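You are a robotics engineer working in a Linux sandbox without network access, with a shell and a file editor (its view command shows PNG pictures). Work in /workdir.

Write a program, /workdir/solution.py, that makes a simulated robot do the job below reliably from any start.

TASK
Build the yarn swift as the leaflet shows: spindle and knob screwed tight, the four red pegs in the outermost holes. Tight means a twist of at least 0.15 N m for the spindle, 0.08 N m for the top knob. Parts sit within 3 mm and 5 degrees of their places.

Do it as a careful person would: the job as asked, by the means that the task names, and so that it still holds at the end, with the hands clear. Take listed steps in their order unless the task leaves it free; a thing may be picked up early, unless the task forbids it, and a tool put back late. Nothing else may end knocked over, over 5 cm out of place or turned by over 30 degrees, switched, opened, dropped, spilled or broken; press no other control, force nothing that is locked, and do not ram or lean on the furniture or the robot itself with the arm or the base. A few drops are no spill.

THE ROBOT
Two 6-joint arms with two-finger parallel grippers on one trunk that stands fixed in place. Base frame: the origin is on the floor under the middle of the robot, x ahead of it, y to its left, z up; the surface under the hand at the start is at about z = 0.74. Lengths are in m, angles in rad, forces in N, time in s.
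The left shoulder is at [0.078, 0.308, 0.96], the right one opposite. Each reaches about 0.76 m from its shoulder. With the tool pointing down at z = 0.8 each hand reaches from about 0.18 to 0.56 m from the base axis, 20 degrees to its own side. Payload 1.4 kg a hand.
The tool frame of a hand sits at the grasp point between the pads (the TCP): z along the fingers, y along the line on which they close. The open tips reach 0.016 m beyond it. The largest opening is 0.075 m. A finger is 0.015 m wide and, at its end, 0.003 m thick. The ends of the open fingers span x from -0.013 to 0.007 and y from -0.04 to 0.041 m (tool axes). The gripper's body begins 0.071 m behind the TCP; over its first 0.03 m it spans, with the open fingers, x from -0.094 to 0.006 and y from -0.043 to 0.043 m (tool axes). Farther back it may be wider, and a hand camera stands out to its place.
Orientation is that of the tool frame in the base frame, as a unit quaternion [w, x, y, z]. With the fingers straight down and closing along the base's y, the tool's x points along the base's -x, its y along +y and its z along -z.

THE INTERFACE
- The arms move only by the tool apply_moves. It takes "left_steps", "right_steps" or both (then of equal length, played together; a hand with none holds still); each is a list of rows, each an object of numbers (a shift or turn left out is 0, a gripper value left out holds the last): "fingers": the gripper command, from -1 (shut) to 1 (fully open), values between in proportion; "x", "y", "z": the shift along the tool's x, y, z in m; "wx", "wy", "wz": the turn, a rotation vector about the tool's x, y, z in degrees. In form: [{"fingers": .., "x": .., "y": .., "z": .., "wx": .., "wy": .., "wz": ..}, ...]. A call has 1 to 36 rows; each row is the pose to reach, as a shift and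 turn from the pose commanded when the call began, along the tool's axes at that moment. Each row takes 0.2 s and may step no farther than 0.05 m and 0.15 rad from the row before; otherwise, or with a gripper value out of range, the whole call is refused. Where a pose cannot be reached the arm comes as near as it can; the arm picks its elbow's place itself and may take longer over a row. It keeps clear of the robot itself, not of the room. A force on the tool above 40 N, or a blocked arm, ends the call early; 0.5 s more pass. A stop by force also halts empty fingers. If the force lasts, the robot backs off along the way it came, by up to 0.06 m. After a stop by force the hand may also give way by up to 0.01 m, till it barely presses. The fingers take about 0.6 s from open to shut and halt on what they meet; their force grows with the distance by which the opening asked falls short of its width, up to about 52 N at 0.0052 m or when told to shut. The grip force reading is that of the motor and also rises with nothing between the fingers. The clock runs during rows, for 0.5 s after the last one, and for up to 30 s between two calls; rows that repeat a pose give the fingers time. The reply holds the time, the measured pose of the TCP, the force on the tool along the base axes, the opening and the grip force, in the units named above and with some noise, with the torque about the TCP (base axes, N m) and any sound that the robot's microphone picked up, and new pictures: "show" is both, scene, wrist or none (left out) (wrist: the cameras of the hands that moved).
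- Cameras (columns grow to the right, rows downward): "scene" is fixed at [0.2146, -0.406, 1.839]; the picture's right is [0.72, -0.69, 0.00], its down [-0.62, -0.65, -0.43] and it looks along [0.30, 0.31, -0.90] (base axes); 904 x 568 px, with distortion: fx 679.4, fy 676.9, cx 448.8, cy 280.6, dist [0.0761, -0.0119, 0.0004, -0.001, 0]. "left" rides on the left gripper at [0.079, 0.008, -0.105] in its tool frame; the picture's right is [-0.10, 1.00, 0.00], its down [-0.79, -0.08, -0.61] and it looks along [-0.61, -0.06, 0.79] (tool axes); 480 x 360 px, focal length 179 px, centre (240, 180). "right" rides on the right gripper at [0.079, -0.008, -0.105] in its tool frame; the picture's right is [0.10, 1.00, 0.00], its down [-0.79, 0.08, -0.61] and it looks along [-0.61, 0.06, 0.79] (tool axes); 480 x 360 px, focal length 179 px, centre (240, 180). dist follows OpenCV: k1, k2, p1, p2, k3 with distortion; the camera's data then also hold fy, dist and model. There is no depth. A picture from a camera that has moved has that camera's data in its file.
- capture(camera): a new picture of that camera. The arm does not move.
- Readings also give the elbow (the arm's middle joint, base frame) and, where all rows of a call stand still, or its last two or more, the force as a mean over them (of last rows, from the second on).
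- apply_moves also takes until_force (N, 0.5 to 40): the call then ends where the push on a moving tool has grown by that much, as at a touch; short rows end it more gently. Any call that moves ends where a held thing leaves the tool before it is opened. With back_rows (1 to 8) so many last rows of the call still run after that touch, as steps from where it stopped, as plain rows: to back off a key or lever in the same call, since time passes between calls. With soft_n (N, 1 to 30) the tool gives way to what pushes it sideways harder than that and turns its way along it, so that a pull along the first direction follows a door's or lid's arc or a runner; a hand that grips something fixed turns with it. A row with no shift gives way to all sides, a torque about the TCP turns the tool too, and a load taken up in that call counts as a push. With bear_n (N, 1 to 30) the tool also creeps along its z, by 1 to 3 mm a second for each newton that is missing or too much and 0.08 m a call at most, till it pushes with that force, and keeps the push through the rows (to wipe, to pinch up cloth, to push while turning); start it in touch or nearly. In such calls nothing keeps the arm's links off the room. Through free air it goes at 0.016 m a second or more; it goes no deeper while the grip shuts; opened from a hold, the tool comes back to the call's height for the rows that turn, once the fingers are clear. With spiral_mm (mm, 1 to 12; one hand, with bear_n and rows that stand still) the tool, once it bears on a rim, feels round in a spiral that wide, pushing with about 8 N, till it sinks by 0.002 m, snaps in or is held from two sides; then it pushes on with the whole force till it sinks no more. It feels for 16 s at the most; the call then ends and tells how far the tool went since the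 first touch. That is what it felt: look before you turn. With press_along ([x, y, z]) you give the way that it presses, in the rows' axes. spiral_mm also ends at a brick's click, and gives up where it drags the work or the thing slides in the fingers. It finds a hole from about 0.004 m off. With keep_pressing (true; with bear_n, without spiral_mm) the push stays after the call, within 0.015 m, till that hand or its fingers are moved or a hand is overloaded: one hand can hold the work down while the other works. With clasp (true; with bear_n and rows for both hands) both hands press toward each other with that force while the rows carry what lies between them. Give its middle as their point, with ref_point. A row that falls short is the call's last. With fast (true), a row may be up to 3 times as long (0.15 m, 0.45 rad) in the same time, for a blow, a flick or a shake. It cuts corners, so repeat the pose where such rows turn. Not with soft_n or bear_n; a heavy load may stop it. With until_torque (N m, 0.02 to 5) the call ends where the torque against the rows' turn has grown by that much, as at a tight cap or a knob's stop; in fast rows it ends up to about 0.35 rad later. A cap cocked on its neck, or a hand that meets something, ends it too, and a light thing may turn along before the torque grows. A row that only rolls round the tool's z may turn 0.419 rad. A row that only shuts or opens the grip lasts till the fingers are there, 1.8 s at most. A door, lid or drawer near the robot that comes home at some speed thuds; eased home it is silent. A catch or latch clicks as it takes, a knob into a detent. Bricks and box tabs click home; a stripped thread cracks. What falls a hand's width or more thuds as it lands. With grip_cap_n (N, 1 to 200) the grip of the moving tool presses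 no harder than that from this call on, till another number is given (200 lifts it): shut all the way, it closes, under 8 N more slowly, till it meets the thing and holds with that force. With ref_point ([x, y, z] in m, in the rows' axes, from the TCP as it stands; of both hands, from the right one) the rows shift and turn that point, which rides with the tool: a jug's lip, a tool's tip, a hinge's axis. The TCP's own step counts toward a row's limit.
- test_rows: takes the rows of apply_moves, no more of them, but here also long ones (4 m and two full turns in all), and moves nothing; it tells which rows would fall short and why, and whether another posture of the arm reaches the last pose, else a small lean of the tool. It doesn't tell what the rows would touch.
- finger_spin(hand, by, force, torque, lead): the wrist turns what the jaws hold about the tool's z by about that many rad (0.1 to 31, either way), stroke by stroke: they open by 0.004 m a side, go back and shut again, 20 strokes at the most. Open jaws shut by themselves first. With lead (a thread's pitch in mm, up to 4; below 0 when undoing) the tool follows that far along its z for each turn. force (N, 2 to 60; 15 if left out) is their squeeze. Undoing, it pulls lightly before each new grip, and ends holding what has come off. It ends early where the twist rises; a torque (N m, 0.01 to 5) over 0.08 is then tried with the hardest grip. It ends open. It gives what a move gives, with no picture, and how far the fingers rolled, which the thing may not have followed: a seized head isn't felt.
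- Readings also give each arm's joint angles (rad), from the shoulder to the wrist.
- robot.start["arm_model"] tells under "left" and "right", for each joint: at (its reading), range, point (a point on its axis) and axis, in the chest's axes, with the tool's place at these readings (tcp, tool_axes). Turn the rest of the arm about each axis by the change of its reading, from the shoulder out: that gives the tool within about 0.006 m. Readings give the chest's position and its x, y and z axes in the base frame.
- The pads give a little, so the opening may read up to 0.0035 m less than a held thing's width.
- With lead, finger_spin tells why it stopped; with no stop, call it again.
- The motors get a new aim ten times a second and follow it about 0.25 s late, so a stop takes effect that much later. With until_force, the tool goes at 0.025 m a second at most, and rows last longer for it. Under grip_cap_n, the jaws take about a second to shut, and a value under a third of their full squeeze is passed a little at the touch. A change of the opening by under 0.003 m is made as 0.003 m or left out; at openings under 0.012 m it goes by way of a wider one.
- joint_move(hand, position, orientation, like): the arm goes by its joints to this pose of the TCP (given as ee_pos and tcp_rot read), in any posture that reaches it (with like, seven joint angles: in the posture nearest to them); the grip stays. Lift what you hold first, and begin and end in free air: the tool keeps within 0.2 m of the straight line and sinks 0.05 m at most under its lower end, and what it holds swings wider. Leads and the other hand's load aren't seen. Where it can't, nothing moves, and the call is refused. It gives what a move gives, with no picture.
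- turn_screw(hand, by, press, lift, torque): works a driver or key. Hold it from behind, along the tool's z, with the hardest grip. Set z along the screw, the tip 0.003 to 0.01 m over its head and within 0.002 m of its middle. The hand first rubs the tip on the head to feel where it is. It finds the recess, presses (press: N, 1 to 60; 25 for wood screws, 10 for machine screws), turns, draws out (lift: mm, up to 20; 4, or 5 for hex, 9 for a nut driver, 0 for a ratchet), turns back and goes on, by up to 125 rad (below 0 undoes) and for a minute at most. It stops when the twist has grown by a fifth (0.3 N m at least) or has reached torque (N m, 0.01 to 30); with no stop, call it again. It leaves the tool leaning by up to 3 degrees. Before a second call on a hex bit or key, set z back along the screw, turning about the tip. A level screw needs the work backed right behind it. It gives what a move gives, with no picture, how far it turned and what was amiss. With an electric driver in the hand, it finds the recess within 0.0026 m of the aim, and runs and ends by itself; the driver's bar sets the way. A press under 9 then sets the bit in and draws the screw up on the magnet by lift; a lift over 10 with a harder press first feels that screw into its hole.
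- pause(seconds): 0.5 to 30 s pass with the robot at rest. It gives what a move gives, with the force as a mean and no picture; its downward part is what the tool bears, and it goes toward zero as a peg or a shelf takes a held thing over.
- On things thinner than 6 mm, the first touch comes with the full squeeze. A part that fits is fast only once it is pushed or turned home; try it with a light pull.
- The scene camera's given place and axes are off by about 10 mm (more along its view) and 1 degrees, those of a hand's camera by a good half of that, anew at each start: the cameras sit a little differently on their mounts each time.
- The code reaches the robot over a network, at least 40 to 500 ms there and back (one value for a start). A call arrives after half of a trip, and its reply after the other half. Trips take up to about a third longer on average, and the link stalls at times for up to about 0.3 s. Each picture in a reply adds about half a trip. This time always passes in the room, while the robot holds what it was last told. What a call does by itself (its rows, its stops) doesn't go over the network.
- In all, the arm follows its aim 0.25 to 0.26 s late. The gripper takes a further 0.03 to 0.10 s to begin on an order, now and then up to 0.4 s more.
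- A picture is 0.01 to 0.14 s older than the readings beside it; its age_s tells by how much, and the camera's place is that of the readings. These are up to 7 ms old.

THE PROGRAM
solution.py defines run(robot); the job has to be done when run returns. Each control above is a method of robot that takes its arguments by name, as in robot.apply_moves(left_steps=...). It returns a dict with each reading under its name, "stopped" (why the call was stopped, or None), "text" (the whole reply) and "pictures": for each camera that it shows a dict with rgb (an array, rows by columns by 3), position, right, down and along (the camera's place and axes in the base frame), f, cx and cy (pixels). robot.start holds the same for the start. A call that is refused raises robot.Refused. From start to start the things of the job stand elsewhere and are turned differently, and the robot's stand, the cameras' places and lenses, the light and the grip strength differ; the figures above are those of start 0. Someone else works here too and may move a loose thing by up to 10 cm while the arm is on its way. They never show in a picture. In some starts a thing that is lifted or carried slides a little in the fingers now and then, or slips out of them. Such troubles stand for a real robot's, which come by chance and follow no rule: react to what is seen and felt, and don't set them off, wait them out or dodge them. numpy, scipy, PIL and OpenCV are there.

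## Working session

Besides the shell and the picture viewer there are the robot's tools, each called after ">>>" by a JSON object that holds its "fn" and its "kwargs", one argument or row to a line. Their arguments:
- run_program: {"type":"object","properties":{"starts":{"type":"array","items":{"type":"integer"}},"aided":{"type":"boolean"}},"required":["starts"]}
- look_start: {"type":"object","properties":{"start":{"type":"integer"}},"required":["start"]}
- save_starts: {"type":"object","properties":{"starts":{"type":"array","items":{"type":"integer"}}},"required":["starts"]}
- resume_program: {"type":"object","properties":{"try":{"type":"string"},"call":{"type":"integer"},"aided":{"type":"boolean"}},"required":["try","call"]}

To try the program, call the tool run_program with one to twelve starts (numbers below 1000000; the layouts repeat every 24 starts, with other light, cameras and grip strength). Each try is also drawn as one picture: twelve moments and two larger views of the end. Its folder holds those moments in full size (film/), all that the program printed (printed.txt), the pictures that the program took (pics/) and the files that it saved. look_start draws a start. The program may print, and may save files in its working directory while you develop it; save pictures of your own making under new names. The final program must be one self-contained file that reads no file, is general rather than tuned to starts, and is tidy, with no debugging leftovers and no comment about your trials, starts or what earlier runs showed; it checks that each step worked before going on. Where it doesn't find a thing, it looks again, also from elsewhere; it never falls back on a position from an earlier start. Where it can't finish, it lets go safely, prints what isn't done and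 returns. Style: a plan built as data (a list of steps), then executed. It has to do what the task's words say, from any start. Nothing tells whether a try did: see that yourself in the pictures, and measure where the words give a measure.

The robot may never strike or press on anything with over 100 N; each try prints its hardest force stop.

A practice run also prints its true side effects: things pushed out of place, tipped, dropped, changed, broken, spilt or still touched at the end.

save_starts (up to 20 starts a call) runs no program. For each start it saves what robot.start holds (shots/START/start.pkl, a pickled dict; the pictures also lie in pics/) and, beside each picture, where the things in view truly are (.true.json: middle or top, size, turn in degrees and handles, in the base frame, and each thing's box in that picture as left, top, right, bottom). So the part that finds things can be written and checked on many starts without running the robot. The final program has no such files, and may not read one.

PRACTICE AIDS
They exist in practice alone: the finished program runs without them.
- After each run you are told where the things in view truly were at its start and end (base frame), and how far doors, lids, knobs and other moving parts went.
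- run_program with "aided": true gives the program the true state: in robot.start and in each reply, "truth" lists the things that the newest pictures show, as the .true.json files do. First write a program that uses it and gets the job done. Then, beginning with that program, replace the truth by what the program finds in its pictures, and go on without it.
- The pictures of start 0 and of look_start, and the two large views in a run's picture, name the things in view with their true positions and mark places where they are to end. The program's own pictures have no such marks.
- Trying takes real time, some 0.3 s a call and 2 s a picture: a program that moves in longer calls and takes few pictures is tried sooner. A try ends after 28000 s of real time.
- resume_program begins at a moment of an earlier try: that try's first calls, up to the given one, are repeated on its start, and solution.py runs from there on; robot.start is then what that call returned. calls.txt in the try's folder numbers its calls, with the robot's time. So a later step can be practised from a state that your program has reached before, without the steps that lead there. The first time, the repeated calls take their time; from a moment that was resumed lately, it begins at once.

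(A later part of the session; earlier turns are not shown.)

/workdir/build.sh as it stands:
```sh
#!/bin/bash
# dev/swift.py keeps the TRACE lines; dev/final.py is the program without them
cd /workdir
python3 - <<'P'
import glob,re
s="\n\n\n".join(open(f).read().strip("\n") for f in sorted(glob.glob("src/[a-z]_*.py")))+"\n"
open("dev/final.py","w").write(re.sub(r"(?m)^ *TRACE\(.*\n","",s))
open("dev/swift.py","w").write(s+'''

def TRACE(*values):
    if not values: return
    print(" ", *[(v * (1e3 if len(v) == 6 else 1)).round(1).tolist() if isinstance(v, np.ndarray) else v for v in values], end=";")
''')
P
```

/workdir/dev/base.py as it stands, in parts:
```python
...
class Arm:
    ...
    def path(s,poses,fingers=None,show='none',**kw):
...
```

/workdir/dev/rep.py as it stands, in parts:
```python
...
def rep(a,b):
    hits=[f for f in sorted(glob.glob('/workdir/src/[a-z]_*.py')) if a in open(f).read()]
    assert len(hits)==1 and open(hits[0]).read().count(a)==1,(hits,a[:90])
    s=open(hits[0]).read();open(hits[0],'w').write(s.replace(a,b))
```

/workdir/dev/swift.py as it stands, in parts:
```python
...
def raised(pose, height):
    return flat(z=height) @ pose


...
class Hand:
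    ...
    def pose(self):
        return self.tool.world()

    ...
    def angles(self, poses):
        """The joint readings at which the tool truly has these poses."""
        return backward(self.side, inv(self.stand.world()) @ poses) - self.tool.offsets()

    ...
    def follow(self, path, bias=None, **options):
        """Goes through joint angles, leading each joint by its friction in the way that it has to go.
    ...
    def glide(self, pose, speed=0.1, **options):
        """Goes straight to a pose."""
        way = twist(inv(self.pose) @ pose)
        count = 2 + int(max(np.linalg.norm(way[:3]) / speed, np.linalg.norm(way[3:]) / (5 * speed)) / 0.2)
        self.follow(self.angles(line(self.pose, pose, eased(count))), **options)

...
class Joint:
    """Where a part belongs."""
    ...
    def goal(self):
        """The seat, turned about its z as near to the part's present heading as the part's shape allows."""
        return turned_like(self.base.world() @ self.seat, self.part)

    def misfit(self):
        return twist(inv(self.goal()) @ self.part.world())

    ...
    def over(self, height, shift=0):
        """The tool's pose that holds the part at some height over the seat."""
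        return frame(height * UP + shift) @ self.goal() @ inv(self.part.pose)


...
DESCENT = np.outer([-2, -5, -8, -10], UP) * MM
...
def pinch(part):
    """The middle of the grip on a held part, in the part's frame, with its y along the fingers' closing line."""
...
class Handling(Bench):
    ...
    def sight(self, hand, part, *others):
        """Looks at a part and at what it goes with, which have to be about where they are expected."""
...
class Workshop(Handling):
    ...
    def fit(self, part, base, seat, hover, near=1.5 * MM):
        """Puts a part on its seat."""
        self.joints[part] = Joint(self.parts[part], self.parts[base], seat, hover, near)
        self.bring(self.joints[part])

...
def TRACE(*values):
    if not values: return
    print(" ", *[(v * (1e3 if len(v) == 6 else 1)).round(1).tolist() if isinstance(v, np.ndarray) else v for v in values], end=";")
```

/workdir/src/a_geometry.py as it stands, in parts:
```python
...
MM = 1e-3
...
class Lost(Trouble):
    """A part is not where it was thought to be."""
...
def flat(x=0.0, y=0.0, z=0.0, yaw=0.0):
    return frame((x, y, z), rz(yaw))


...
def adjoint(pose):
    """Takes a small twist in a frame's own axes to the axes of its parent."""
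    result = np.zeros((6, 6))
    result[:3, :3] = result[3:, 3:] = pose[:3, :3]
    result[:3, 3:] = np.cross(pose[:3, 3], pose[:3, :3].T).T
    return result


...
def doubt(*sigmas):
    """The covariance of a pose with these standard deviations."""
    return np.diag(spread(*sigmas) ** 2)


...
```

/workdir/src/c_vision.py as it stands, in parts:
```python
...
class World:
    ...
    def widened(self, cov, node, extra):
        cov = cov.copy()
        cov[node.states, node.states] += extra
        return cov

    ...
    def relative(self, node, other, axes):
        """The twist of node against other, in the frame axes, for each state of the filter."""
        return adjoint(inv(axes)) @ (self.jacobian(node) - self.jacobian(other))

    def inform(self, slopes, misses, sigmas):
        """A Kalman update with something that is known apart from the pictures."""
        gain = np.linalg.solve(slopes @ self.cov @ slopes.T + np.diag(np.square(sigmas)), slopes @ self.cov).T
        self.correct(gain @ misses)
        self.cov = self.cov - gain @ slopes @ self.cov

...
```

```bash
cd /workdir; cat src/d_hands.py; cat src/b_shapes.py
```

```text
# ---------------------------------------------------------------------------------------------
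# Hands
# ---------------------------------------------------------------------------------------------

WIDEST = 0.075
FRICTION = np.array([4, 11, 7, 5, 5, 5]) * 1e-3     # how far each joint trails its command
STIFFNESS = np.array([80, 80, 80, 10, 10, 10])      # N m for each radian by which it trails
ROW = ("x", "y", "z", "wx", "wy", "wz")


def eased(count):
    """Shares of a way that begins and ends slowly."""
    shares = np.arange(1, count + 1) / count
    return shares * shares * (3 - 2 * shares)


def raised(pose, height):
    return flat(z=height) @ pose


def line(start, end, shares):
    turn = twist(inv(start) @ end)[3:]
    return np.array([frame(start[:3, 3] + share * (end - start)[:3, 3],
                           start[:3, :3] @ cv2.Rodrigues(share * turn)[0]) for share in shares])


class Hand:
    """An arm with its gripper and camera. Poses are true ones, as far as the world estimate knows."""

    def __init__(self, robot, world, side):
        self.robot, self.world, self.side = robot, world, side
        sign = SIDES[side]
        along = unit(np.array([-0.6084, -0.06 * sign, 0.7913]))
        down = unit(np.cross(along, [-0.0977 * sign, 0.9952, 0]))
        mount = frame((0.0795, 0.0075 * sign, -0.105), np.c_[np.cross(down, along), down, along])
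        self.stand = world.add(Node("stand", world.trunk, flat(0.011, 0, -0.004)), spread(10, 5, 4, 0.4, 0.4, 0.1))
        self.tool = world.add(Tool(side, self.stand, self.reading(robot.start)), np.r_[Tool.OFFSETS, Tool.WOBBLE])
        self.camera = world.add(Node("camera", self.tool, mount, CAMERA), spread(6, 6, 6, 0.35, 0.35, 0.35))
        self.fingers = {sign: world.add(Node("finger", self.tool, np.eye(4), FINGERS[sign])) for sign in FINGERS}
        self.aim = self.command = self.tool.angles
        self.friction, self.trim = FRICTION, np.zeros(6)
        self.held = self.source = None     # the part in the fingers, and the tool's pose where it was taken
        self.read(robot.start)

    @property
    def pose(self):
        return self.tool.world()

    def reading(self, reply):
        w, *xyz = reply[f"{self.side}_tcp_rot"]
        return backward(self.side, frame(reply[f"{self.side}_ee_pos"], Rotation.from_quat([*xyz, w]).as_matrix()))

    def read(self, reply):
        self.world.move(self.tool, self.reading(reply))
        self.opening = reply[f"{self.side}_gripper_width"]
        self.wrench = np.r_[reply[f"{self.side}_force"], reply[f"{self.side}_wrist_torque"]]
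        self.snapshot = reply["pictures"].get(self.side)
        for sign, node in self.fingers.items():
            node.pose = flat(y=sign * self.opening / 2)

    def angles(self, poses):
        """The joint readings at which the tool truly has these poses."""
        return backward(self.side, inv(self.stand.world()) @ poses) - self.tool.offsets()

    def pose_at(self, angles):
        return self.stand.world() @ forward(self.side, angles + self.tool.offsets())[0]

    def cloud(self, opening):
        """Points on the hand in the tool's axes, with the fingers this far apart."""
        fingers = [shape.cloud + (0, sign * opening / 2, 0) for sign, shape in FINGERS.items()]
        return np.vstack([*fingers, PALM.cloud, apply(self.camera.pose, CAMERA.cloud)])

    def reaches(self, poses, opening, spare):
        """Which poses leave the joints so much to spare and keep the hand off the robot's trunk."""
        angles = self.angles(poses)
        fine, cloud = slack(angles) > spare, self.cloud(opening)
        for index in np.argwhere(fine & (apply(inv(self.stand.world()), poses[..., :3, 3])[..., 0] < 0.34)):
            x, y, z = apply(forward(self.side, angles[tuple(index)])[0], cloud).T
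            in_stand, in_shoulder = (x < 0.17) & (z < 0.87), (np.hypot(x - 0.06, abs(y) - 0.3) < 0.09) & (z < 1.03)
            fine[tuple(index)] = not (in_stand | in_shoulder).any()
        return fine

    def bias(self, point, force, torque=(0, 0, 0)):
        """How far the joints must be told beyond where they are to exert a wrench at a point."""
        screws = adjoint(self.stand.world()) @ self.tool.screws
        return np.r_[force, np.cross(point, force) + torque] @ screws / STIFFNESS

    def send(self, commands, opening=None, **options):
        """Plays joint commands as rows, with as many rows between them as the step limits ask for."""
        path, turn = [self.command], 0.28 if options.get("fast") else 0.14
        for command in commands:
            step = twist(inv(forward(self.side, path[-1])[0]) @ forward(self.side, command)[0])
            count = 1 + int(max(np.linalg.norm(step[:3]) / 0.045, np.linalg.norm(step[3:]) / turn))
            path += list(np.linspace(path[-1], command, count + 1)[1:])
        path = np.clip(path[1:], LOWEST - [0, 0, 0.08, 0, 0, 0], HIGHEST - 0.003)
        grip = {} if opening is None else {"fingers": float(np.clip(2 * opening / WIDEST - 1, -1, 1))}
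        for chunk in np.array_split(path, 1 + (len(path) - 1) // 36):
            origin = inv(forward(self.side, self.command)[0])
            steps = [twist(origin @ forward(self.side, angles)[0]) / np.repeat([1, DEG], 3) for angles in chunk]
            rows = [dict(zip(ROW, step.tolist()), **grip) for step in steps]
            reply = self.robot.apply_moves(**{f"{self.side}_steps": rows}, **options)
            self.command = chunk[-1]
            self.read(reply)
            if reply["stopped"] or "out of reach" in reply["text"]:
                self.anchor()
                if self.held and "left the tool" in reply["text"]:
                    part, self.held = self.held, None
                    raise Lost(part)
                raise Trouble(f"the {self.side} arm was stopped: {reply['stopped'] or 'out of reach'}")

    def anchor(self):
        """Sets the command to where the arm is, after a stop has left it unknown."""
        self.aim = self.command = np.clip(self.tool.angles, LOWEST + 0.01, HIGHEST - 0.01)
        pose = forward(self.side, self.command)[0]
        orientation = np.roll(Rotation.from_matrix(pose[:3, :3]).as_quat(), 1).tolist()
        with suppress(self.robot.Refused):
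            self.read(self.robot.joint_move(hand=self.side, position=pose[:3, 3].tolist(), orientation=orientation))

    def follow(self, path, bias=None, **options):
        """Goes through joint angles, leading each joint by its friction in the way that it has to go.

        A bias presses on something. Without one the way is free, and what is left over improves the lead.
        """
        if slack(path[-1]) < -0.01:
            raise Trouble(f"the {self.side} arm does not reach far enough")
        at, commands = self.tool.angles, []
        load = self.bias(self.held.world()[:3, 3], self.held.kind.weight * UP) if self.held else 0
        for angles in path:
            way = np.tanh((angles - at) / 0.001)
            commands.append(angles + self.friction * way + self.trim + load + (0 if bias is None else bias))
            at = angles - np.clip(angles - at, -0.001, 0.001)
        self.aim = path[-1]
        self.send(commands + commands[-1:], **options)
        if bias is None:
            miss = np.clip(self.aim - self.tool.angles, -0.01, 0.01)
            self.trim = np.clip(self.trim + 0.5 * miss, -0.02, 0.02)
            self.friction = np.clip(self.friction + 0.3 * miss * way, FRICTION / 2, FRICTION * 2)

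    def glide(self, pose, speed=0.1, **options):
        """Goes straight to a pose."""
        way = twist(inv(self.pose) @ pose)
        count = 2 + int(max(np.linalg.norm(way[:3]) / speed, np.linalg.norm(way[3:]) / (5 * speed)) / 0.2)
        self.follow(self.angles(line(self.pose, pose, eased(count))), **options)

    def land(self, pose, before=(), **options):
        """Comes down on a pose from just above it, where the joints' friction is best known."""
        path = [raised(way, 8 * MM) for way in before]
        path += [raised(pose, height * MM) for height in (6, 8, 8, 6, 3.5, 1.2, 0)]
        self.follow(self.angles(np.array(path)), **options)

    def relax(self):
        """Stops pressing on what the hand touches."""
        self.follow([self.tool.angles], 0)

    def grip(self, opening, **options):
        self.send([self.command] * 2, opening, **options)

    def picture(self):
        data, self.snapshot = self.snapshot, None
        return Picture(data or self.robot.capture(camera=self.side)["pictures"][self.side])
# ---------------------------------------------------------------------------------------------
# Shapes
# ---------------------------------------------------------------------------------------------

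UNKNOWN, FELT, TABLE, PINE, WALNUT, RED, WHITE, BRASS, BLACK, STEEL, SHEEN, HOLE, GRIPPER = range(13)
# Brightness, warmth and greenness of each material against the felt, on a logarithmic scale.
COLOURS = np.array([[0, 0, 0], [0, 0, 0], [0.2, 0.13, 0.45], [0.45, 0.65, 0.18], [-0.1, 0.7, -0.05],
                    [-0.1, 1.05, -0.8], [0.85, 0.2, 0.05], [0.2, 1.25, 0.9], [-0.6, 0.1, 0],
                    [0, 0.1, 0], [0.5, 0.1, 0], [-2, 0, 0], [-2, 0.05, 0]])
OUTER_HOLE, HOLE_PITCH = 0.19, 0.035


class Shape:
    """The convex solids and the sharp edges of a thing, given in mm in its own frame."""

    def __init__(self):
        self.lofts, self.cones, self.holes, self.lines, self.solids = [], [], [], [], []

    def line(self, *corners):
        for start, end in zip(corners, corners[1:]):
            self.lines.append(self.dotted(np.array(start) * MM, np.array(end) * MM))
        return self

    @staticmethod
    def dotted(start, end):
        count = max(1, int(np.linalg.norm(end - start) / MM))
        step = (end - start) / count
        return start + np.outer(np.arange(count) + 0.5, step), np.tile(step, (count, 1))

    def circle(self, x, z, radius):
        count = 4 * max(8, int(1.5 * radius))
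        for quarter in np.split((np.arange(count) + 0.5) * 2 * np.pi / count, 4):
            c, s = radius * np.cos(quarter), radius * np.sin(quarter)
            self.lines.append((np.c_[x + c, s, z + 0 * c] * MM, np.c_[-s, c, 0 * c] * 2 * np.pi / count * MM))
        return self

    def loft(self, low, high, material):
        """The solid between two level rectangles, each given as (x0, x1, y0, y1, z)."""
        low, high = np.array(low) * MM, np.array(high) * MM
        signs = np.array([-1, 1, -1, 1])
        slopes = (high[:4] - low[:4]) / (high[4] - low[4])
        normals = np.vstack([signs[:, None] * np.c_[[1, 1, 0, 0], [0, 0, 1, 1], -slopes], -UP, UP])
        limits = np.r_[signs * (low[:4] - slopes * low[4]), -low[4], high[4]]
        self.lofts.append((normals, limits, material))
        self.solids.append(np.array([point for x0, x1, y0, y1, z in np.linspace(low, high, 4)
                                     for point in product(np.linspace(x0, x1, 2 + int((x1 - x0) / 0.02)),
                                                          np.linspace(y0, y1, 2 + int((y1 - y0) / 0.02)), [z])]))
        return self

    def box(self, x, y, z, material):
        return self.loft((*x, *y, z[0]), (*x, *y, z[1]), material)

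    def outline(self, corners, y):
        """The edges of a prism with these (x, z) corners."""
        for (x0, z0), (x1, z1) in zip(corners, corners[1:] + corners[:1]):
            self.line((x1, y[0], z1), (x0, y[0], z0), (x0, y[1], z0), (x1, y[1], z1))
        return self

    def block(self, x, y, z, material):
        return self.box(x, y, z, material).outline([(x[0], z[0]), (x[1], z[0]), (x[1], z[1]), (x[0], z[1])], y)

    def lathe(self, profile, material):
        """A round solid about z with these (radius, z) corners."""
        for (r0, z0), (r1, z1) in zip(profile, profile[1:]):
            if z1 > z0:
                self.cones.append((np.array([z0, z1, r0, r1]) * MM, material))
                self.solids.append(np.array([(r * np.cos(angle), r * np.sin(angle), z) for r, z in ((r0, z0), (r1, z1))
                                             for angle in np.arange(0, 360, 30) * DEG]) * MM)
        for radius, z in profile:
            self.circle(0, z, radius)
        return self

    def hole(self, x, z, radius):
        self.holes.append(np.array([x, z, radius]) * MM)
        return self.circle(x, z, radius)

    @cached_property
    def cloud(self):
        return np.vstack(self.solids)

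    @cached_property
    def corners(self):
        return np.array(list(product(*zip(self.cloud.min(0) - MM, self.cloud.max(0) + MM))))

    def edges(self, eye):
        """Points on the edges as seen from eye, their steps along the edge and the edge's number."""
        lines = list(self.lines)
        for (z0, z1, r0, r1), _ in self.cones:
            sine = (r0 + (r1 - r0) * (eye[2] - z0) / (z1 - z0)) / max(np.hypot(eye[0], eye[1]), 1e-9)
            if abs(sine) < 1:
                for angle in np.arctan2(eye[1], eye[0]) + np.array([1, -1]) * np.arccos(sine):
                    out = np.array([np.cos(angle), np.sin(angle), 0])
                    lines.append(self.dotted(r0 * out + z0 * UP, r1 * out + z1 * UP))
        points, steps = zip(*lines)
        return np.vstack(points), np.vstack(steps), np.repeat(np.arange(len(lines)), [len(p) for p in points])

    def cast(self, eye, rays):
        """The depth, material and normal of the first surface on each ray from eye."""
        depth, material, normal = np.full(len(rays), np.inf), np.zeros(len(rays), int), np.zeros(rays.shape)

        def record(reached, hit, stuff):
            hit &= (reached > 0) & (reached < depth)
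            depth[hit], material[hit] = reached[hit], stuff
            return hit

        with np.errstate(all="ignore"):
            for normals, limits, stuff in self.lofts:
                rate = normals @ rays.T
                crossing = (limits - normals @ eye)[:, None] / rate
                entries = np.where(rate < 0, crossing, -np.inf)
                entry = entries.max(0)
                hit = record(entry, entry <= np.where(rate >= 0, crossing, np.inf).min(0), stuff)
                normal[hit] = unit(normals)[entries[:, hit].argmax(0)]
            for (z0, z1, r0, r1), stuff in self.cones:
                slope = (r1 - r0) / (z1 - z0)
                level = r0 + slope * (eye[2] - z0)
                a = rays[:, 0] ** 2 + rays[:, 1] ** 2 - (slope * rays[:, 2]) ** 2
                b = rays[:, :2] @ eye[:2] - level * slope * rays[:, 2]
                entry = (-b - np.sqrt(b * b - a * (eye[:2] @ eye[:2] - level ** 2))) / a
                hit = record(entry, abs(eye[2] + entry * rays[:, 2] - (z0 + z1) / 2) <= (z1 - z0) / 2, stuff)
                outward = unit(eye[:2] + entry[hit, None] * rays[hit, :2])
                normal[hit] = unit(np.c_[outward, np.full(len(outward), -slope)])
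                for z, radius, facing in ((z0, r0, -1), (z1, r1, 1)):
                    if (eye[2] - z) * facing > 0:
                        entry = (z - eye[2]) / rays[:, 2]
                        off = np.hypot(eye[0] + entry * rays[:, 0], eye[1] + entry * rays[:, 1])
                        normal[record(entry, off <= radius, stuff)] = facing * UP
            spots = eye + depth[:, None] * rays
            for x, z, radius in self.holes:
                material[(abs(spots[:, 2] - z) < 1e-5) & (np.hypot(spots[:, 0] - x, spots[:, 1]) < radius)] = HOLE
        return depth, material, normal


def lapped_bar(length, width, height, material, notch_up):
    """A bar along x with a half-lap notch that takes another of its kind."""
    end, notch, half, y = length / 2, width / 2 + 0.5, height / 2, (-width / 2, width / 2)
    whole, cut = (0, height) if notch_up else (height, 0)
    shape = Shape().box((-end, -notch), y, (0, height), material).box((notch, end), y, (0, height), material)
    shape.box((-notch, notch), y, sorted((whole, half)), material)
    return shape.outline([(-end, whole), (end, whole), (end, cut), (notch, cut), (notch, half),
                          (-notch, half), (-notch, cut), (-end, cut)], y)


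def long_arm(notch_up):
    shape = lapped_bar(420, 28.2, 18, PINE, notch_up).hole(0, 9 if notch_up else 18, 5.7)
    for x in (OUTER_HOLE - HOLE_PITCH * np.arange(3)) / MM:
        shape.hole(x, 18, 5).hole(-x, 18, 5)
    return shape


def finger(sign):
    """A finger in the tool's axes, with its gripping face at y = 0."""
    sections = [(-65, -94, 25), (-48.5, -70, 23.4), (-14, -27, 8.75), (1.5, -18.2, 5.2), (16, -5.3, 2.9)]
    rectangles = [(back, 6, *sorted((0, sign * thick)), z) for z, back, thick in sections]
    shape = Shape()
    for low, high in zip(rectangles, rectangles[1:]):
        shape.loft(low, high, GRIPPER)
    shape.line(*[(6, sign * thick, z) for z, _, thick in sections[1:]])
    return shape.line(*[(back, 0, z) for z, back, _ in sections[2:]])


FINGERS = {sign: finger(sign) for sign in (1, -1)}
PALM = Shape().box((-94, 7), (-45, 45), (-102, -56), GRIPPER).box((-80, -8), (-36, 36), (-200, -102), GRIPPER)
CAMERA = Shape().box((-16, 16), (-16, 16), (-32, -1), GRIPPER)
BOARD_X, BOARD_Y, BOARD_THICKNESS = 0.18, 0.37, 0.008
BOARD = Shape().block((-180, 180), (-370, 370), (-8, 0), FELT)
TABLE_TOP = Shape().box((-215, 400), (-520, 620), (-30, -8), TABLE)
# The holders that are fixed to the board, with their places on it.
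HOLDERS = {
    "peg block": (flat(0.095, 0.2975), Shape().block((-55, 55), (-47.5, 47.5), (0, 14), PINE)),
    "spindle holder": (flat(0.13, 0.19), Shape().lathe([(20, 0), (20, 11)], PINE)),
    "washer pin": (flat(-0.125, -0.27), Shape().lathe([(7, 0), (7, 9), (3.5, 9), (3.5, 17)], PINE)),
}
PEG_SEATS = [HOLDERS["peg block"][0] @ flat(x * MM, y * MM) for x in (-35, 35) for y in (-27.5, 27.5)]
# The room that is left to the leaflet behind the board and to the cloths beside it.
KEEP_OUT = Shape().box((-170, 120), (385, 650), (-8, 50), UNKNOWN)
for rise in range(0, 260, 30):
    KEEP_OUT.box((200 + rise / 2, 450), (-600, -35), (-8, rise + 15), UNKNOWN)
TRUNK = Shape().box((100, 150), (-560, 560), (740, 855), UNKNOWN)
PLAY = 0.014    # how much wider than a part the fingers open for it


@dataclass(frozen=True)
class Grip:
    """How the fingers hold an upright thing. Lengths are in mm, heights count from its underside."""
    girth: float            # how wide it is between the fingers
    tips: float             # the height of the fingertips
    waist: float            # the height of the middle of the grip
    offsets: tuple = (0,)   # how far along it from its middle the grip may lie

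    @property
    def opening(self):
        return self.girth * MM + PLAY

    def fits(self, opening):
        return -4 < opening / MM - self.girth < 2.5


@dataclass(frozen=True)
class Kind:
    """A sort of thing. Lengths are in mm."""
    shape: Shape
    material: int
    length: float           # its outline from above ...
    width: float
    level: float            # ... at the height where that shows best
    grip: Grip
    weight: float = 0       # in N

    @property
    def round(self):
        return self.length == self.width


FOOT = (WALNUT, 240, 40, 14, Grip(40, 3, 11, (-55, -38, 38, 55)), 1.3)
ARM = (PINE, 420, 28, 13, Grip(28, 2.5, 10, (-70, -50, -34, 34, 50, 70)), 1.1)
KINDS = {
    "studded foot": Kind(lapped_bar(240, 40, 20, WALNUT, True).lathe([(3, 10), (3, 31)], STEEL), *FOOT),
    "cross foot": Kind(lapped_bar(240, 40, 20, WALNUT, False).hole(0, 20, 3.6), *FOOT),
    "lower arm": Kind(long_arm(True), *ARM),
    "upper arm": Kind(long_arm(False), *ARM),
    "collar": Kind(Shape().lathe([(22, 0), (22, 40)], WALNUT).hole(0, 40, 5.4),
                   WALNUT, 44, 44, 22, Grip(44, 10, 24), 0.4),
    "ring": Kind(Shape().lathe([(17, 0), (17, 8)], WHITE).hole(0, 8, 5.4),
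                 WHITE, 34, 34, 8, Grip(34, 1, 5)),
    "washer": Kind(Shape().lathe([(13.4, 0), (13.4, 3)], BRASS),
                   BRASS, 27, 27, 2, Grip(27, -0.5, 1.5)),
    "knob": Kind(Shape().lathe([(15, 0), (15, 11), (13.8, 15), (9, 18), (1, 19)], BLACK),
                 BLACK, 30, 30, 9, Grip(30, 2, 8)),
    "spindle": Kind(Shape().lathe([(10, 0), (10, 19.7)], STEEL).lathe([(10, 19.7), (4.9, 25.5)], SHEEN)
                    .lathe([(4.9, 25.5), (4.9, 70), (2.8, 70), (2.8, 80)], STEEL),
                    STEEL, 20, 20, 20, Grip(10, 34, 50), 0.8),
    "peg": Kind(Shape().lathe([(4.5, 0), (4.5, 20), (7, 23), (5.8, 79.5), (8, 87), (7.5, 93.5), (5.5, 96)], RED),
                RED, 15, 15, 90, Grip(13, 54, 70)),
}
```

```bash
cd /workdir; cat dev/rep.py; cat dev/harness.py; cat dev/wrapper.py; cat solution.py; cat src/e_planning.py
```

```text
import glob
def rep(a,b):
    hits=[f for f in sorted(glob.glob('/workdir/src/[a-z]_*.py')) if a in open(f).read()]
    assert len(hits)==1 and open(hits[0]).read().count(a)==1,(hits,a[:90])
    s=open(hits[0]).read();open(hits[0],'w').write(s.replace(a,b))
import pickle,time,sys,os,cv2
import numpy as np
import swift
from viz import draw
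np.set_printoptions(precision=2,suppress=True,linewidth=200)
class Logged:
    """robot wrapper that records each call"""
    def __init__(s,robot,n0=0):
        s.robot=robot;s.start=robot.start;s.Refused=robot.Refused;s.log=[];s.n=n0;s.last=robot.start;s.things=[]
        s.note(robot.start)
    def note(s,r):
        if r.get('truth'): s.things=r['truth']
    def __getattr__(s,name):
        if name.startswith('__'): raise AttributeError(name)
        f=getattr(s.robot,name)
        def call(**kw):
            r=f(**kw);s.n+=1;s.log.append((s.n,name,kw,{k:v for k,v in r.items() if k!='pictures'}));s.note(r)
            if name!='capture':
                s.last=r
                ex=[l for l in r['text'].split('\n') if l and not (':' in l and l.split(':')[0] in r)]
                if ex or r['stopped']: print(f'   [{s.n}]',(r['stopped'] or '').split(': ',1)[-1].replace('; the commanded pose is now the measured one',''),*ex)
            return r
        return call
    def save(s): pickle.dump(s.log,open('log.pkl','wb'))
SHAPES={**{k:v.shape for k,v in swift.KINDS.items()},**{k:v[1] for k,v in swift.HOLDERS.items()},'board':swift.BOARD,'table':swift.TABLE_TOP,'palm':swift.PALM,'cam':swift.CAMERA,'f1':swift.FINGERS[1],'f-1':swift.FINGERS[-1]}
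class P(pickle.Pickler):
    def persistent_id(s,o):
        if isinstance(o,Logged): return ('robot','')
        if isinstance(o,type) and o.__name__=='Refused': return ('none','')
        if isinstance(o,swift.Sighting): return ('none','')
        if isinstance(o,swift.Shape): return ('shape',next(k for k,v in SHAPES.items() if v is o))
        if isinstance(o,swift.Kind): return ('kind',next(k for k,v in swift.KINDS.items() if v is o))
        if isinstance(o,swift.Picture): return ('pic',dict(rgb=cv2.imencode('.png',o.rgb.astype(np.uint8))[1].tobytes(),f=o.focal,cx=o.centre[0]+.5,cy=o.centre[1]+.5))
def dump(o,fn):
    with open(fn,'wb') as f: P(f).dump(o)
def load(fn,robot=None):
    class U(pickle.Unpickler):
        def persistent_load(s,p):
            k,v=p
            if k=='none': return None
            if k=='pic': return swift.Picture(dict(v,rgb=cv2.imdecode(np.frombuffer(v['rgb'],np.uint8),1)))
            return robot if k=='robot' else SHAPES[v] if k=='shape' else swift.KINDS[v]
    return U(open(fn,'rb')).load()
def snap(b,extra=None):
    r=b.hands[0].robot;os.makedirs('snap',exist_ok=True);dump((b,extra),f'snap/{r.n}.pkl');return r.n
def resume(robot,run,n):
    r=Logged(robot,n);b,extra=load(f'/workdir/runs/{run}/snap/{n}.pkl',r);return r,b,extra
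def miss(W,k):
    T=ROBOT[0].__dict__.get('seen',{});S=swift
    L=T.get('skein peg' if k.name.startswith('peg') else NAMES.get(k.name,k.name))
    if 'work board' not in T or not L: return ''
    t=T['work board'][0];B=S.flat(*t['centre'][:2],.748,(t['yaw']+90)*S.DEG);c=S.apply(k.world(),(k.shape.cloud.min(0)+k.shape.cloud.max(0))/2)
    e,t=min(((c-S.apply(S.inv(B),t['centre']),t['tilt']) for t in L),key=lambda v:np.linalg.norm(v[0]))
    return f' err{(e*1e3).round().astype(int).tolist()}t{t}/{np.arccos(min(1,k.world()[2,2]))/S.DEG:.0f}'
def watch(verbose=False):
    """save the state before each observation, for offline replay"""
    orig=swift.World.observe;os.makedirs('obs',exist_ok=True)
    def observe(W,pic,cam,focus=()):
        n=ROBOT[0].n;dump((W,pic,cam,focus),f'obs/{n:04d}.pkl')
        before=cam.parent.world();seen=orig(W,pic,cam,focus)
        if verbose: print(f'   look[{n}] {seen.share:.2f}',*[f'{k.name} {W.of(seen,k).count} {W.of(seen,k).share:.2f}'+(miss(W,k) if isinstance(k.parent,swift.Tool) else '') for k in focus if k.kind])
        return seen
    swift.World.observe=observe
ROBOT=[None];swift.Node.steady=False;swift.Node.play=None
NAMES={'collar':'wooden collar','ring':'bearing ring','washer':'brass washer','knob':'top knob'}
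def errors(b,names=None):
    """estimate minus truth, board frame, mm"""
    import swift as S
    r=b.hands[0].robot;T=getattr(r,'seen',{})
    if 'work board' not in T: return ''
    t=T['work board'][0];B=S.flat(*t['centre'][:2],.748,(t['yaw']+90)*S.DEG);out=[]
    for k,p in b.parts.items():
        if not p.known or names and k not in names: continue
        c=(p.shape.cloud.min(0)+p.shape.cloud.max(0))/2;c=S.apply(p.world(),c)
        L=T.get('skein peg' if k.startswith('peg') else NAMES.get(k,k))
        if L:
            e=min((c-S.apply(S.inv(B),t['centre']) for t in L),key=np.linalg.norm)*1e3;out.append(f'{k[:5]} {e.round().astype(int).tolist()}')
    return ' '.join(out)
def _note(s,r):
    if r.get('truth'):
        tr=r['truth'];tr=tr['things'] if isinstance(tr,dict) else tr
        s.things=tr;d={}
        for t in tr: d.setdefault(t['name'],[]).append(t)
        s.__dict__.setdefault('seen',{}).update(d)
Logged.note=_note
def truth_of(b,name):
    L=b.hands[0].robot.__dict__.get('seen',{}).get('skein peg' if name.startswith('peg') else NAMES.get(name,name),[])
    return [([round(c*1e3) for c in t['centre']],t['yaw'],t['tilt']) for t in L if not name.startswith('peg') or t['centre'][2]>.8 or t['tilt']>3]
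def drive(robot,run=None,n=None,stop=None,first=None,verbose=False,fix=None,attempts=None):
    """runs the plan with snapshots and logs; all detail goes to trace.txt, a digest is printed"""
    import traceback,io
    out=sys.stdout;log=open('trace.txt','w',buffering=1);sys.stdout=log
    def say(*a): print(*a);print(*a,file=out)
    if run: robot,b,(k,trouble)=resume(robot,run,n)
    else: robot=Logged(robot);b=swift.Workshop(robot);k=0;trouble=None
    if first is not None: k=first
    b.__dict__.setdefault('loose',{p for n,p in b.parts.items() if n not in swift.SEATS});b.mishaps=(swift.Trouble,robot.Refused)
    ROBOT[0]=robot;watch(verbose);t0=time.time();digest=[]
    if fix: fix(b)
    try:
        while k<len(swift.PLAN) and k!=stop:
            text,action,args=swift.PLAN[k];ok=False
            for attempt in range(attempts or swift.ATTEMPTS):
                print(f'\n== {k} {text} @{snap(b,(k,trouble))} t={time.time()-t0:.0f}')
                try:
                    if trouble: b.recover(b_trouble(b,trouble),attempt%2==0 and attempt>0)
                    action(b,**args);ok=True;trouble=None;break
                except (swift.Trouble,robot.Refused) as e:
                    trouble=(str(e),getattr(getattr(e,'part',None),'name',None))
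                    where=[f.name for f in traceback.extract_tb(e.__traceback__)[1:]]
                    say(f'!! {k} @{robot.n} {e} in {">".join(where)}',truth_of(b,trouble[1] or args.get('part','studded foot')))
            name=args.get('part','lower arm')
            print('\n   truth',truth_of(b,name),'foot',truth_of(b,'studded foot'),errors(b,[name,'studded foot'] if k else None))
            digest.append(f'{k}@{robot.n}/{time.time()-t0:.0f}s')
            if not ok: say('GAVE UP at',text);break
            k+=1
        snap(b,(k,trouble))
        if k!=stop: b.leave();say('DONE' if k==len(swift.PLAN) else 'LEFT')
    except Exception: say(traceback.format_exc()[-1500:])
    finally: robot.save();say(*digest);sys.stdout=out
def b_trouble(b,t): return swift.Lost(b.parts[t[1]]) if t[1] else swift.Trouble(t[0])
import sys; sys.path.insert(0,'/workdir/dev')
from harness import *
def run(robot): drive(robot,verbose=True,attempts=4)
import sys; sys.path.insert(0,'/workdir/dev')
from harness import *
def run(robot): drive(robot,verbose=True,attempts=2,stop=3)

# ---------------------------------------------------------------------------------------------
# Planning
# ---------------------------------------------------------------------------------------------

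LEANS = np.arange(0, 41, 5) * DEG
ROLLS = np.array([0, 5, -5, 10, -10, 15, -15]) * DEG
STROKE_STEP = 7 * DEG
SAG = 0.01      # the extra room under a carried part, in case it slides in the fingers


class Terrain:
    """The height of the things on the table, each widened by a margin."""
    CELL, CORNER, SIZE = 0.002, np.array([-0.5, -0.85]), np.array([500, 850])

    def __init__(self, world, margin, without=()):
        solids = KEEP_OUT.solids + [apply(world.trunk.world(), TRUNK.cloud)]
        solids += [apply(node.world(), solid) for node in world.bodies() for solid in node.shape.solids
                   if node.under(world.board) and not any(map(node.under, without))]
        heights = np.full(self.SIZE, -BOARD_THICKNESS, np.float32)
        for solid in sorted(solids, key=lambda points: points[:, 2].max()):
            cv2.fillConvexPoly(heights, cv2.convexHull(self.cells(solid)[:, ::-1].copy()), float(solid[:, 2].max()))
        size = 2 * round(margin / self.CELL) + 1
        self.heights = cv2.dilate(heights, cv2.getStructuringElement(cv2.MORPH_ELLIPSE, (size, size)))

    @classmethod
    def for_travel(cls, world):
        """A wide berth for everything, and for what is not found yet, wherever it may be."""
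        terrain, unfound = cls(world, 0.012), [node for node in world.nodes if node.kind and not node.found()]
        tops = [apply(node.world(), node.shape.cloud)[:, 2].max() for node in unfound]
        terrain.heights = np.maximum(terrain.heights, max(tops, default=-1) - 0.01)
        return terrain

    def cells(self, points):
        return np.clip(np.round((points[..., :2] - self.CORNER) / self.CELL), 0, self.SIZE - 1).astype(np.int32)

    def clearance(self, poses, cloud):
        """How high the lowest point of a cloud is over the terrain, for each of its poses."""
        points = cloud @ np.swapaxes(poses[..., :3, :3], -1, -2) + poses[..., None, :3, 3]
        cells = self.cells(points)
        return (points[..., 2] - self.heights[cells[..., 0], cells[..., 1]]).min(-1)


def outward(hand, point):
    """The heading from a hand's shoulder to a point."""
    x, y, _ = point - apply(hand.stand.world(), shoulder(hand.side))
    return np.arctan2(y, x)


def leaning_out(hand, pose):
    """The joint angles for a pose, with the tool leaned outward as far as its reach asks for."""
    heading = rz(outward(hand, pose[:3, 3]))
    angles = hand.angles(np.array([frame(pose[:3, 3], heading @ ry(-lean) @ heading.T @ pose[:3, :3])
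                                   for lean in np.arange(0, 45, 1.5) * DEG]))
    return angles[np.argmax(np.minimum(slack(angles), 0.035))]


def within_reach(hand, pose):
    return hand.pose_at(leaning_out(hand, pose))


def way_to(hand, goal):
    """Joint angles that lead a hand and its load up, across and down to a pose, as low as is safe."""
    terrain, start, cloud = Terrain.for_travel(hand.world), hand.pose, hand.cloud(max(hand.opening, 0.06))
    if hand.held:
        load = apply(inv(start) @ raised(hand.held.world(), -SAG), hand.held.shape.cloud)
        cloud = np.vstack([hand.cloud(hand.opening), load])
    for height in np.arange(min(start[2, 3], goal[2, 3]), 0.32, 0.012):
        tops = [raised(pose, max(height - pose[2, 3], 0)) for pose in (start, goal)]
        up, over = (leaning_out(hand, pose) for pose in tops)
        across = up + np.outer(eased(3 + int(abs(over - up).max() / 0.075)), over - up)
        if terrain.clearance(np.array([hand.pose_at(angles) for angles in [up, *across]]), cloud).min() > 0.012:
            break
    else:
        raise Trouble(f"the {hand.side} hand has no free way")
    rise, fall = ([leaning_out(hand, pose) for pose in line(a, b, eased(3 + int(abs(b - a)[2, 3] / 0.02)))]
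                  if abs(b - a)[2, 3] > MM else [] for a, b in ((start, tops[0]), (tops[1], goal)))
    return [*rise, *across, *fall]


def vantages(hand, point, distances, turns):
    """Poses from which a hand's camera sees a point in front of the fingers, the easiest first."""
    sights = [np.array([-np.sin(0.35), 0, np.cos(0.35)]) * distance + hand.camera.pose[:3, 3] for distance in distances]
    axes = [pointing(outward(hand, point) + turn * DEG, lean * DEG) for turn in turns for lean in range(-5, 50, 5)]
    poses = np.array([frame(point - rotation @ sight, rotation) for sight in sights for rotation in axes])
    free = Terrain.for_travel(hand.world).clearance(poses, hand.cloud(WIDEST)) > 0.02
    return poses[free & hand.reaches(poses, WIDEST, 0.06)]


def side_vantage(hand, busy, point):
    """The pose, clear of the busy hand, from which a hand best sees how far a point is from the busy one's camera."""
    aside = rz(outward(busy, point) + SIDES[hand.side] * np.pi / 2)[:, 0]
    border = max((apply(busy.pose, busy.cloud(busy.opening)) @ aside).max(), point @ aside + 0.05) + 0.04
    depth = unit(point - busy.camera.world()[:3, 3])

    def merit(pose):
        ray = point - apply(pose, hand.camera.pose[:3, 3])
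        return np.linalg.norm(np.cross(ray, depth)) / (ray @ ray)

    def clear(pose):
        way = map(hand.pose_at, np.linspace(hand.tool.angles, hand.angles(pose), 12)[1:])
        wrists = (np.linalg.norm(apply(passed - busy.pose, -DOWN @ WRIST_TO_TOOL)) for passed in way)
        return (apply(pose, hand.cloud(WIDEST)) @ aside).min() > border and min(wrists) > 0.21

    poses = vantages(hand, point, np.arange(0.2, 0.45, 0.04), (0, 20, -20, 40, -40))
    return next(filter(clear, sorted(poses, key=merit, reverse=True)), None)


def holding(grip, lean, offset=0, roll=0):
    """The tool's pose in the frame of a part that it holds. A roll lasts only till the fingers close."""
    height = grip.tips + 16 * np.cos(lean) + 6 * np.sin(lean)
    waist = max(grip.waist, grip.tips + 6 * np.sin(lean) + 2)
    pivot = frame(np.array([offset, 0, waist + abs(np.sin(roll)) * grip.opening / MM / 2]) * MM, rx(roll))
    return pivot @ frame(np.array([-np.tan(lean), 0, 1]) * (height - waist) * MM, pointing(0, lean))


def turns(kind):
    """The turns about its own z that leave a part the same."""
    return np.array([flat(yaw=yaw * DEG) for yaw in range(0, 360, 10 if kind.round else 180)])


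class Room:
    """Rates tool poses by how freely a hand stands there and at some height over them."""

    def __init__(self, world, without=()):
        self.tight, self.wide = (Terrain(world, margin, without) for margin in (0.003, 0.009))

    def strain(self, hand, poses, opening, rise):
        fine, cloud = hand.reaches(poses, opening, 0.04), hand.cloud(opening)
        near, strain = poses[fine], np.full(fine.shape, np.inf)
        angles = hand.angles(np.stack([near, raised(near, rise)]))
        spare = slack(angles).min(0)
        strain[fine] = (0.25 * angles[0, :, 5] ** 2 + 0.05 / np.maximum(spare, 0.04)
                        + (self.wide.clearance(near, cloud[cloud[:, 2] < -0.05]) < 0.008)
                        + np.where((spare > 0.04) & (self.tight.clearance(near, cloud) > -2.5 * MM), 0, np.inf))
        return strain


class Holds:
    """For each hand and each way to hold a part at a pose: the easiest tool pose, and how hard that is."""

    def __init__(self, hands, kind, pose, room, rise, rolls=(0,), only=None):
        ways = list(product(LEANS, kind.grip.offsets))
        holds = np.array([[holding(kind.grip, *way, roll) for roll in rolls] for way in ways])
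        costs = [(lean / (40 * DEG)) ** 2 + (offset / 100) ** 2 + 0.15 * (offset < 0) for lean, offset in ways]
        awkward = np.add.outer(costs, np.repeat(np.square(rolls) / (7 * DEG) ** 2, len(turns(kind))))
        if only is not None:
            holds, awkward = only[None, None], 0
        poses = (pose @ turns(kind) @ holds[:, :, None]).reshape(len(holds), -1, 4, 4)
        strains = np.array([awkward + room.strain(hand, poses, kind.grip.opening, rise) for hand in hands])
        self.hands, self.strain = hands, strains.min(2)
        self.poses = poses[np.arange(len(holds)), strains.argmin(2)]


class Carry:
    """The easiest way for one hand to take a part at one place and put it at another."""

    def __init__(self, start, goal):
        strains = start.strain + goal.strain
        best = np.unravel_index(strains.argmin(), strains.shape)
        self.strain, self.hand = strains[best], start.hands[best[0]]
        self.take, self.put = start.poses[best], goal.poses[best]


def free_places(world, part, near):
    """Poses on the board where a part can lie with room around it, the nearest to a point first."""
    grid = product(np.arange(-0.14, 0.15, 0.04), np.arange(-0.33, 0.34, 0.03))
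    spots = sorted(grid, key=lambda spot: np.hypot(*(spot - near[:2])))
    poses = np.array([flat(x, y, 0, yaw) for x, y in spots for yaw in ([0] if part.kind.round else [0, np.pi / 2])])
    underside = part.shape.cloud * [1, 1, 0]
    free = Terrain(world, 0.022, [part]).clearance(poses, underside) > -MM
    return [pose for pose in poses[free] if (abs(apply(pose, underside)[:, :2]) < (BOARD_X, BOARD_Y)).all()]


def route(hands, part, goal, hover):
    """The carry that takes a part to its goal, or else to a place where it can be gripped anew; and that place."""
    world, kind = hands[0].world, part.kind
    room, holders = Room(world, [part]), [hand for hand in hands if hand.held is part]
    first, hold = (holders, inv(part.pose)) if holders else (hands, None)
    start = Holds(first, kind, part.world(), room, 0.03, (0,) if kind.round else ROLLS, hold)
    if holders:
        start.strain[:] = 0
    end = Holds(hands, kind, goal, room, hover + 0.015)
    carry, stop = Carry(start, Holds(first, kind, goal, room, hover + 0.015, only=hold)), None
    strain = carry.strain
    for place in free_places(world, part, goal[:3, 3] * 0.6 + part.world()[:3, 3] * 0.4)[:14] if strain > 4 else ():
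        there = Carry(start, Holds(first, kind, place, room, 0.03, only=hold))
        onward = Carry(Holds(hands, kind, place, room, 0.03), end)
        if there.strain + onward.strain < strain:
            carry, stop, strain = there, place, there.strain + onward.strain
    if np.isinf(strain):
        raise Trouble(f"no hand can bring the {part.name} to its place")
    return carry, stop


def longest_stroke(hands, grip, pose, terrain):
    """The hand that can turn a round part at pose the farthest, and its clockwise sweep in the part's frame."""
    best = None, []
    for lean, hand in product(LEANS, hands):
        heading = outward(hand, pose[:3, 3]) - yaw_of(pose)
        holds = np.array([flat(yaw=heading + step * STROKE_STEP) for step in range(14, -15, -1)]) @ holding(grip, lean)
        free = hand.reaches(pose @ holds, grip.opening, 0.04)
        free &= terrain.clearance(pose @ holds, hand.cloud(grip.opening)) > 0
        for run in np.split(np.arange(len(free)), np.flatnonzero(np.diff(free)) + 1):
            if free[run[0]] and len(run) > len(best[1]) + 1:
                best = hand, holds[run]
    if best[0] is None:
        raise Trouble("no hand has room to turn")
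    return best
```

```bash
cd /workdir; cp -r src tmp/src_v3; cat > tmp/e.py <<'E'
import sys; sys.path.insert(0,'dev')
from rep import rep
rep('''    near: float = 1.5 * MM  # the height over the seat under which it counts as on
''','''    near: float = 1.5 * MM  # the height over the seat under which it counts as on
    tip: float = 0          # the height over the seat at which it meets the tip of a thread, if it goes on one
''')
rep('''    def sink(self, hand, joint):
''','''    def gauge(self, hand, joint):
        """Rests the held part off-centre on the tip of its thread, to feel how low it hangs in the fingers."""
        part, world = joint.part, self.world
        beside, height = 6.5 * MM * hand.pose[:3, 1] * [1, 1, 0], np.inf
        hand.glide(joint.over(joint.hover + 6 * MM, beside), 0.06, show="wrist")
        self.sight(hand, part, joint.base)
        while height - joint.misfit()[2] > 2 * MM:
            height = joint.misfit()[2]
            if height < -joint.tip:
                raise Lost(part)
            hand.follow(hand.angles(np.array([joint.over(height + z, beside) for z in DESCENT[:, 2]])), 0)
            TRACE("G%.1f" % (joint.misfit()[2] * 1e3))
        world.cov, part.steady = world.widened(world.cov, part, part.stray), False
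        world.inform(world.relative(part, joint.base, joint.goal())[2:3], [joint.tip - joint.misfit()[2]], [0.2 * MM])
        part.stray = wavering(part, 3, 0, 5)
        self.sight(hand, part, joint.base)
        part.steady = True
        TRACE("gauged", joint.misfit())
        hand.glide(raised(hand.pose, 6 * MM), 0.06)

    def sink(self, hand, joint):
''')
rep('''def slides(part):
''','''def wavering(part, along, down, swing):
    """The covariance of a held part that may shift by so many mm and swing by so many degrees between the fingers."""
    axes = adjoint(pinch(part))
    return axes @ doubt(along, 0, down, 0, swing, 0) @ axes.T


def slides(part):
''')
rep('''        hand.held, part.stray = part, axes @ doubt(1.2, 0, 5, 0, 8, 0) @ axes.T
''','''        hand.held, part.stray = part, wavering(part, 1.2, 5, 8)
''')
rep('''        self.sight(hand, part, base)
        (self.plunge''','''        self.sight(hand, part, base)
        if joint.tip:
            self.gauge(hand, joint)
        (self.plunge''')
rep('''    def fit(self, part, base, seat, hover, near=1.5 * MM):
        """Puts a part on its seat."""
        self.joints[part] = Joint(self.parts[part], self.parts[base], seat, hover, near)
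''','''    def fit(self, part, base, seat, hover, **heights):
        """Puts a part on its seat."""
        self.joints[part] = Joint(self.parts[part], self.parts[base], seat, hover, **heights)
''')
rep("seat=flat(z=0.02), hover=0.015, near=7.5 * MM)","seat=flat(z=0.02), hover=0.015, near=8.3 * MM, tip=11 * MM)")
rep("seat=flat(z=0.09), hover=0.014, near=7.5 * MM)","seat=flat(z=0.09), hover=0.014, near=7.6 * MM, tip=10 * MM)")
E
python3 tmp/e.py; ./build.sh; python3 dev/lint.py; cat src/a_geometry.py | sed -n 1,100p
```

```text
2063 lines
"""Builds the yarn swift of the leaflet with two arms, guided by the cameras on the hands.

One Kalman filter holds the poses of all parts and the errors of the arms and their cameras. It is
corrected by matching the edges of simple solids to each picture. The steps in PLAN use it to grasp,
carry, fit and screw the parts, and each step checks its result before the next one begins.
"""
from contextlib import suppress
from dataclasses import dataclass, replace
from functools import cached_property
from itertools import product

import cv2
import numpy as np
from scipy.spatial.transform import Rotation

MM = 1e-3
DEG = np.pi / 180
UP = np.array([0.0, 0.0, 1.0])


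class Trouble(Exception):
    """A step did not work out."""


class Lost(Trouble):
    """A part is not where it was thought to be."""

    def __init__(self, part):
        super().__init__(f"the {part.name} is not where it was")
        self.part = part


# ---------------------------------------------------------------------------------------------
# Frames
# ---------------------------------------------------------------------------------------------

def rx(angle):
    c, s = np.cos(angle), np.sin(angle)
    return np.array([[1, 0, 0], [0, c, -s], [0, s, c]])


def ry(angle):
    c, s = np.cos(angle), np.sin(angle)
    return np.array([[c, 0, s], [0, 1, 0], [-s, 0, c]])


def rz(angle):
    c, s = np.cos(angle), np.sin(angle)
    return np.array([[c, -s, 0], [s, c, 0], [0, 0, 1]])


def frame(position=(0, 0, 0), rotation=np.eye(3)):
    pose = np.eye(4)
    pose[:3, :3], pose[:3, 3] = rotation, position
    return pose


def flat(x=0.0, y=0.0, z=0.0, yaw=0.0):
    return frame((x, y, z), rz(yaw))


def inv(pose):
    return frame(-pose[:3, 3] @ pose[:3, :3], pose[:3, :3].T)


def apply(pose, points):
    return np.asarray(points) @ pose[:3, :3].T + pose[:3, 3]


def nudge(step):
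    """The pose that a shift and a rotation vector stand for."""
    return frame(step[:3], cv2.Rodrigues(np.array(step[3:], float))[0])


def twist(pose):
    """The shift and the rotation vector of a pose."""
    return np.r_[pose[:3, 3], Rotation.from_matrix(pose[:3, :3]).as_rotvec()]


def adjoint(pose):
    """Takes a small twist in a frame's own axes to the axes of its parent."""
    result = np.zeros((6, 6))
    result[:3, :3] = result[3:, 3:] = pose[:3, :3]
    result[:3, 3:] = np.cross(pose[:3, 3], pose[:3, :3].T).T
    return result


def unit(vectors):
    return vectors / np.maximum(np.linalg.norm(vectors, axis=-1, keepdims=True), 1e-12)


def wrap(angle, period=2 * np.pi):
    return (angle + period / 2) % period - period / 2


def yaw_of(pose):
    return np.arctan2(pose[1, 0], pose[0, 0])


def spread(x, y, z, about_x, about_y, about_z):
```

```bash
cd /workdir; cat > tmp/e.py <<'E'
import sys; sys.path.insert(0,'dev')
from rep import rep
rep('''        world.cov, part.steady = world.widened(world.cov, part, part.stray), False
        world.inform(''','''        world.cov, part.steady = world.widened(world.cov, part, wavering(part, 1.5, 8, 3)), False
        world.inform(''')
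E
python3 tmp/e.py; ./build.sh; cp dev/wrapper.py solution.py; ls runs | tail -5
```

```text
045_start110
045_start111
046_start101
046_start109
046_start110
```

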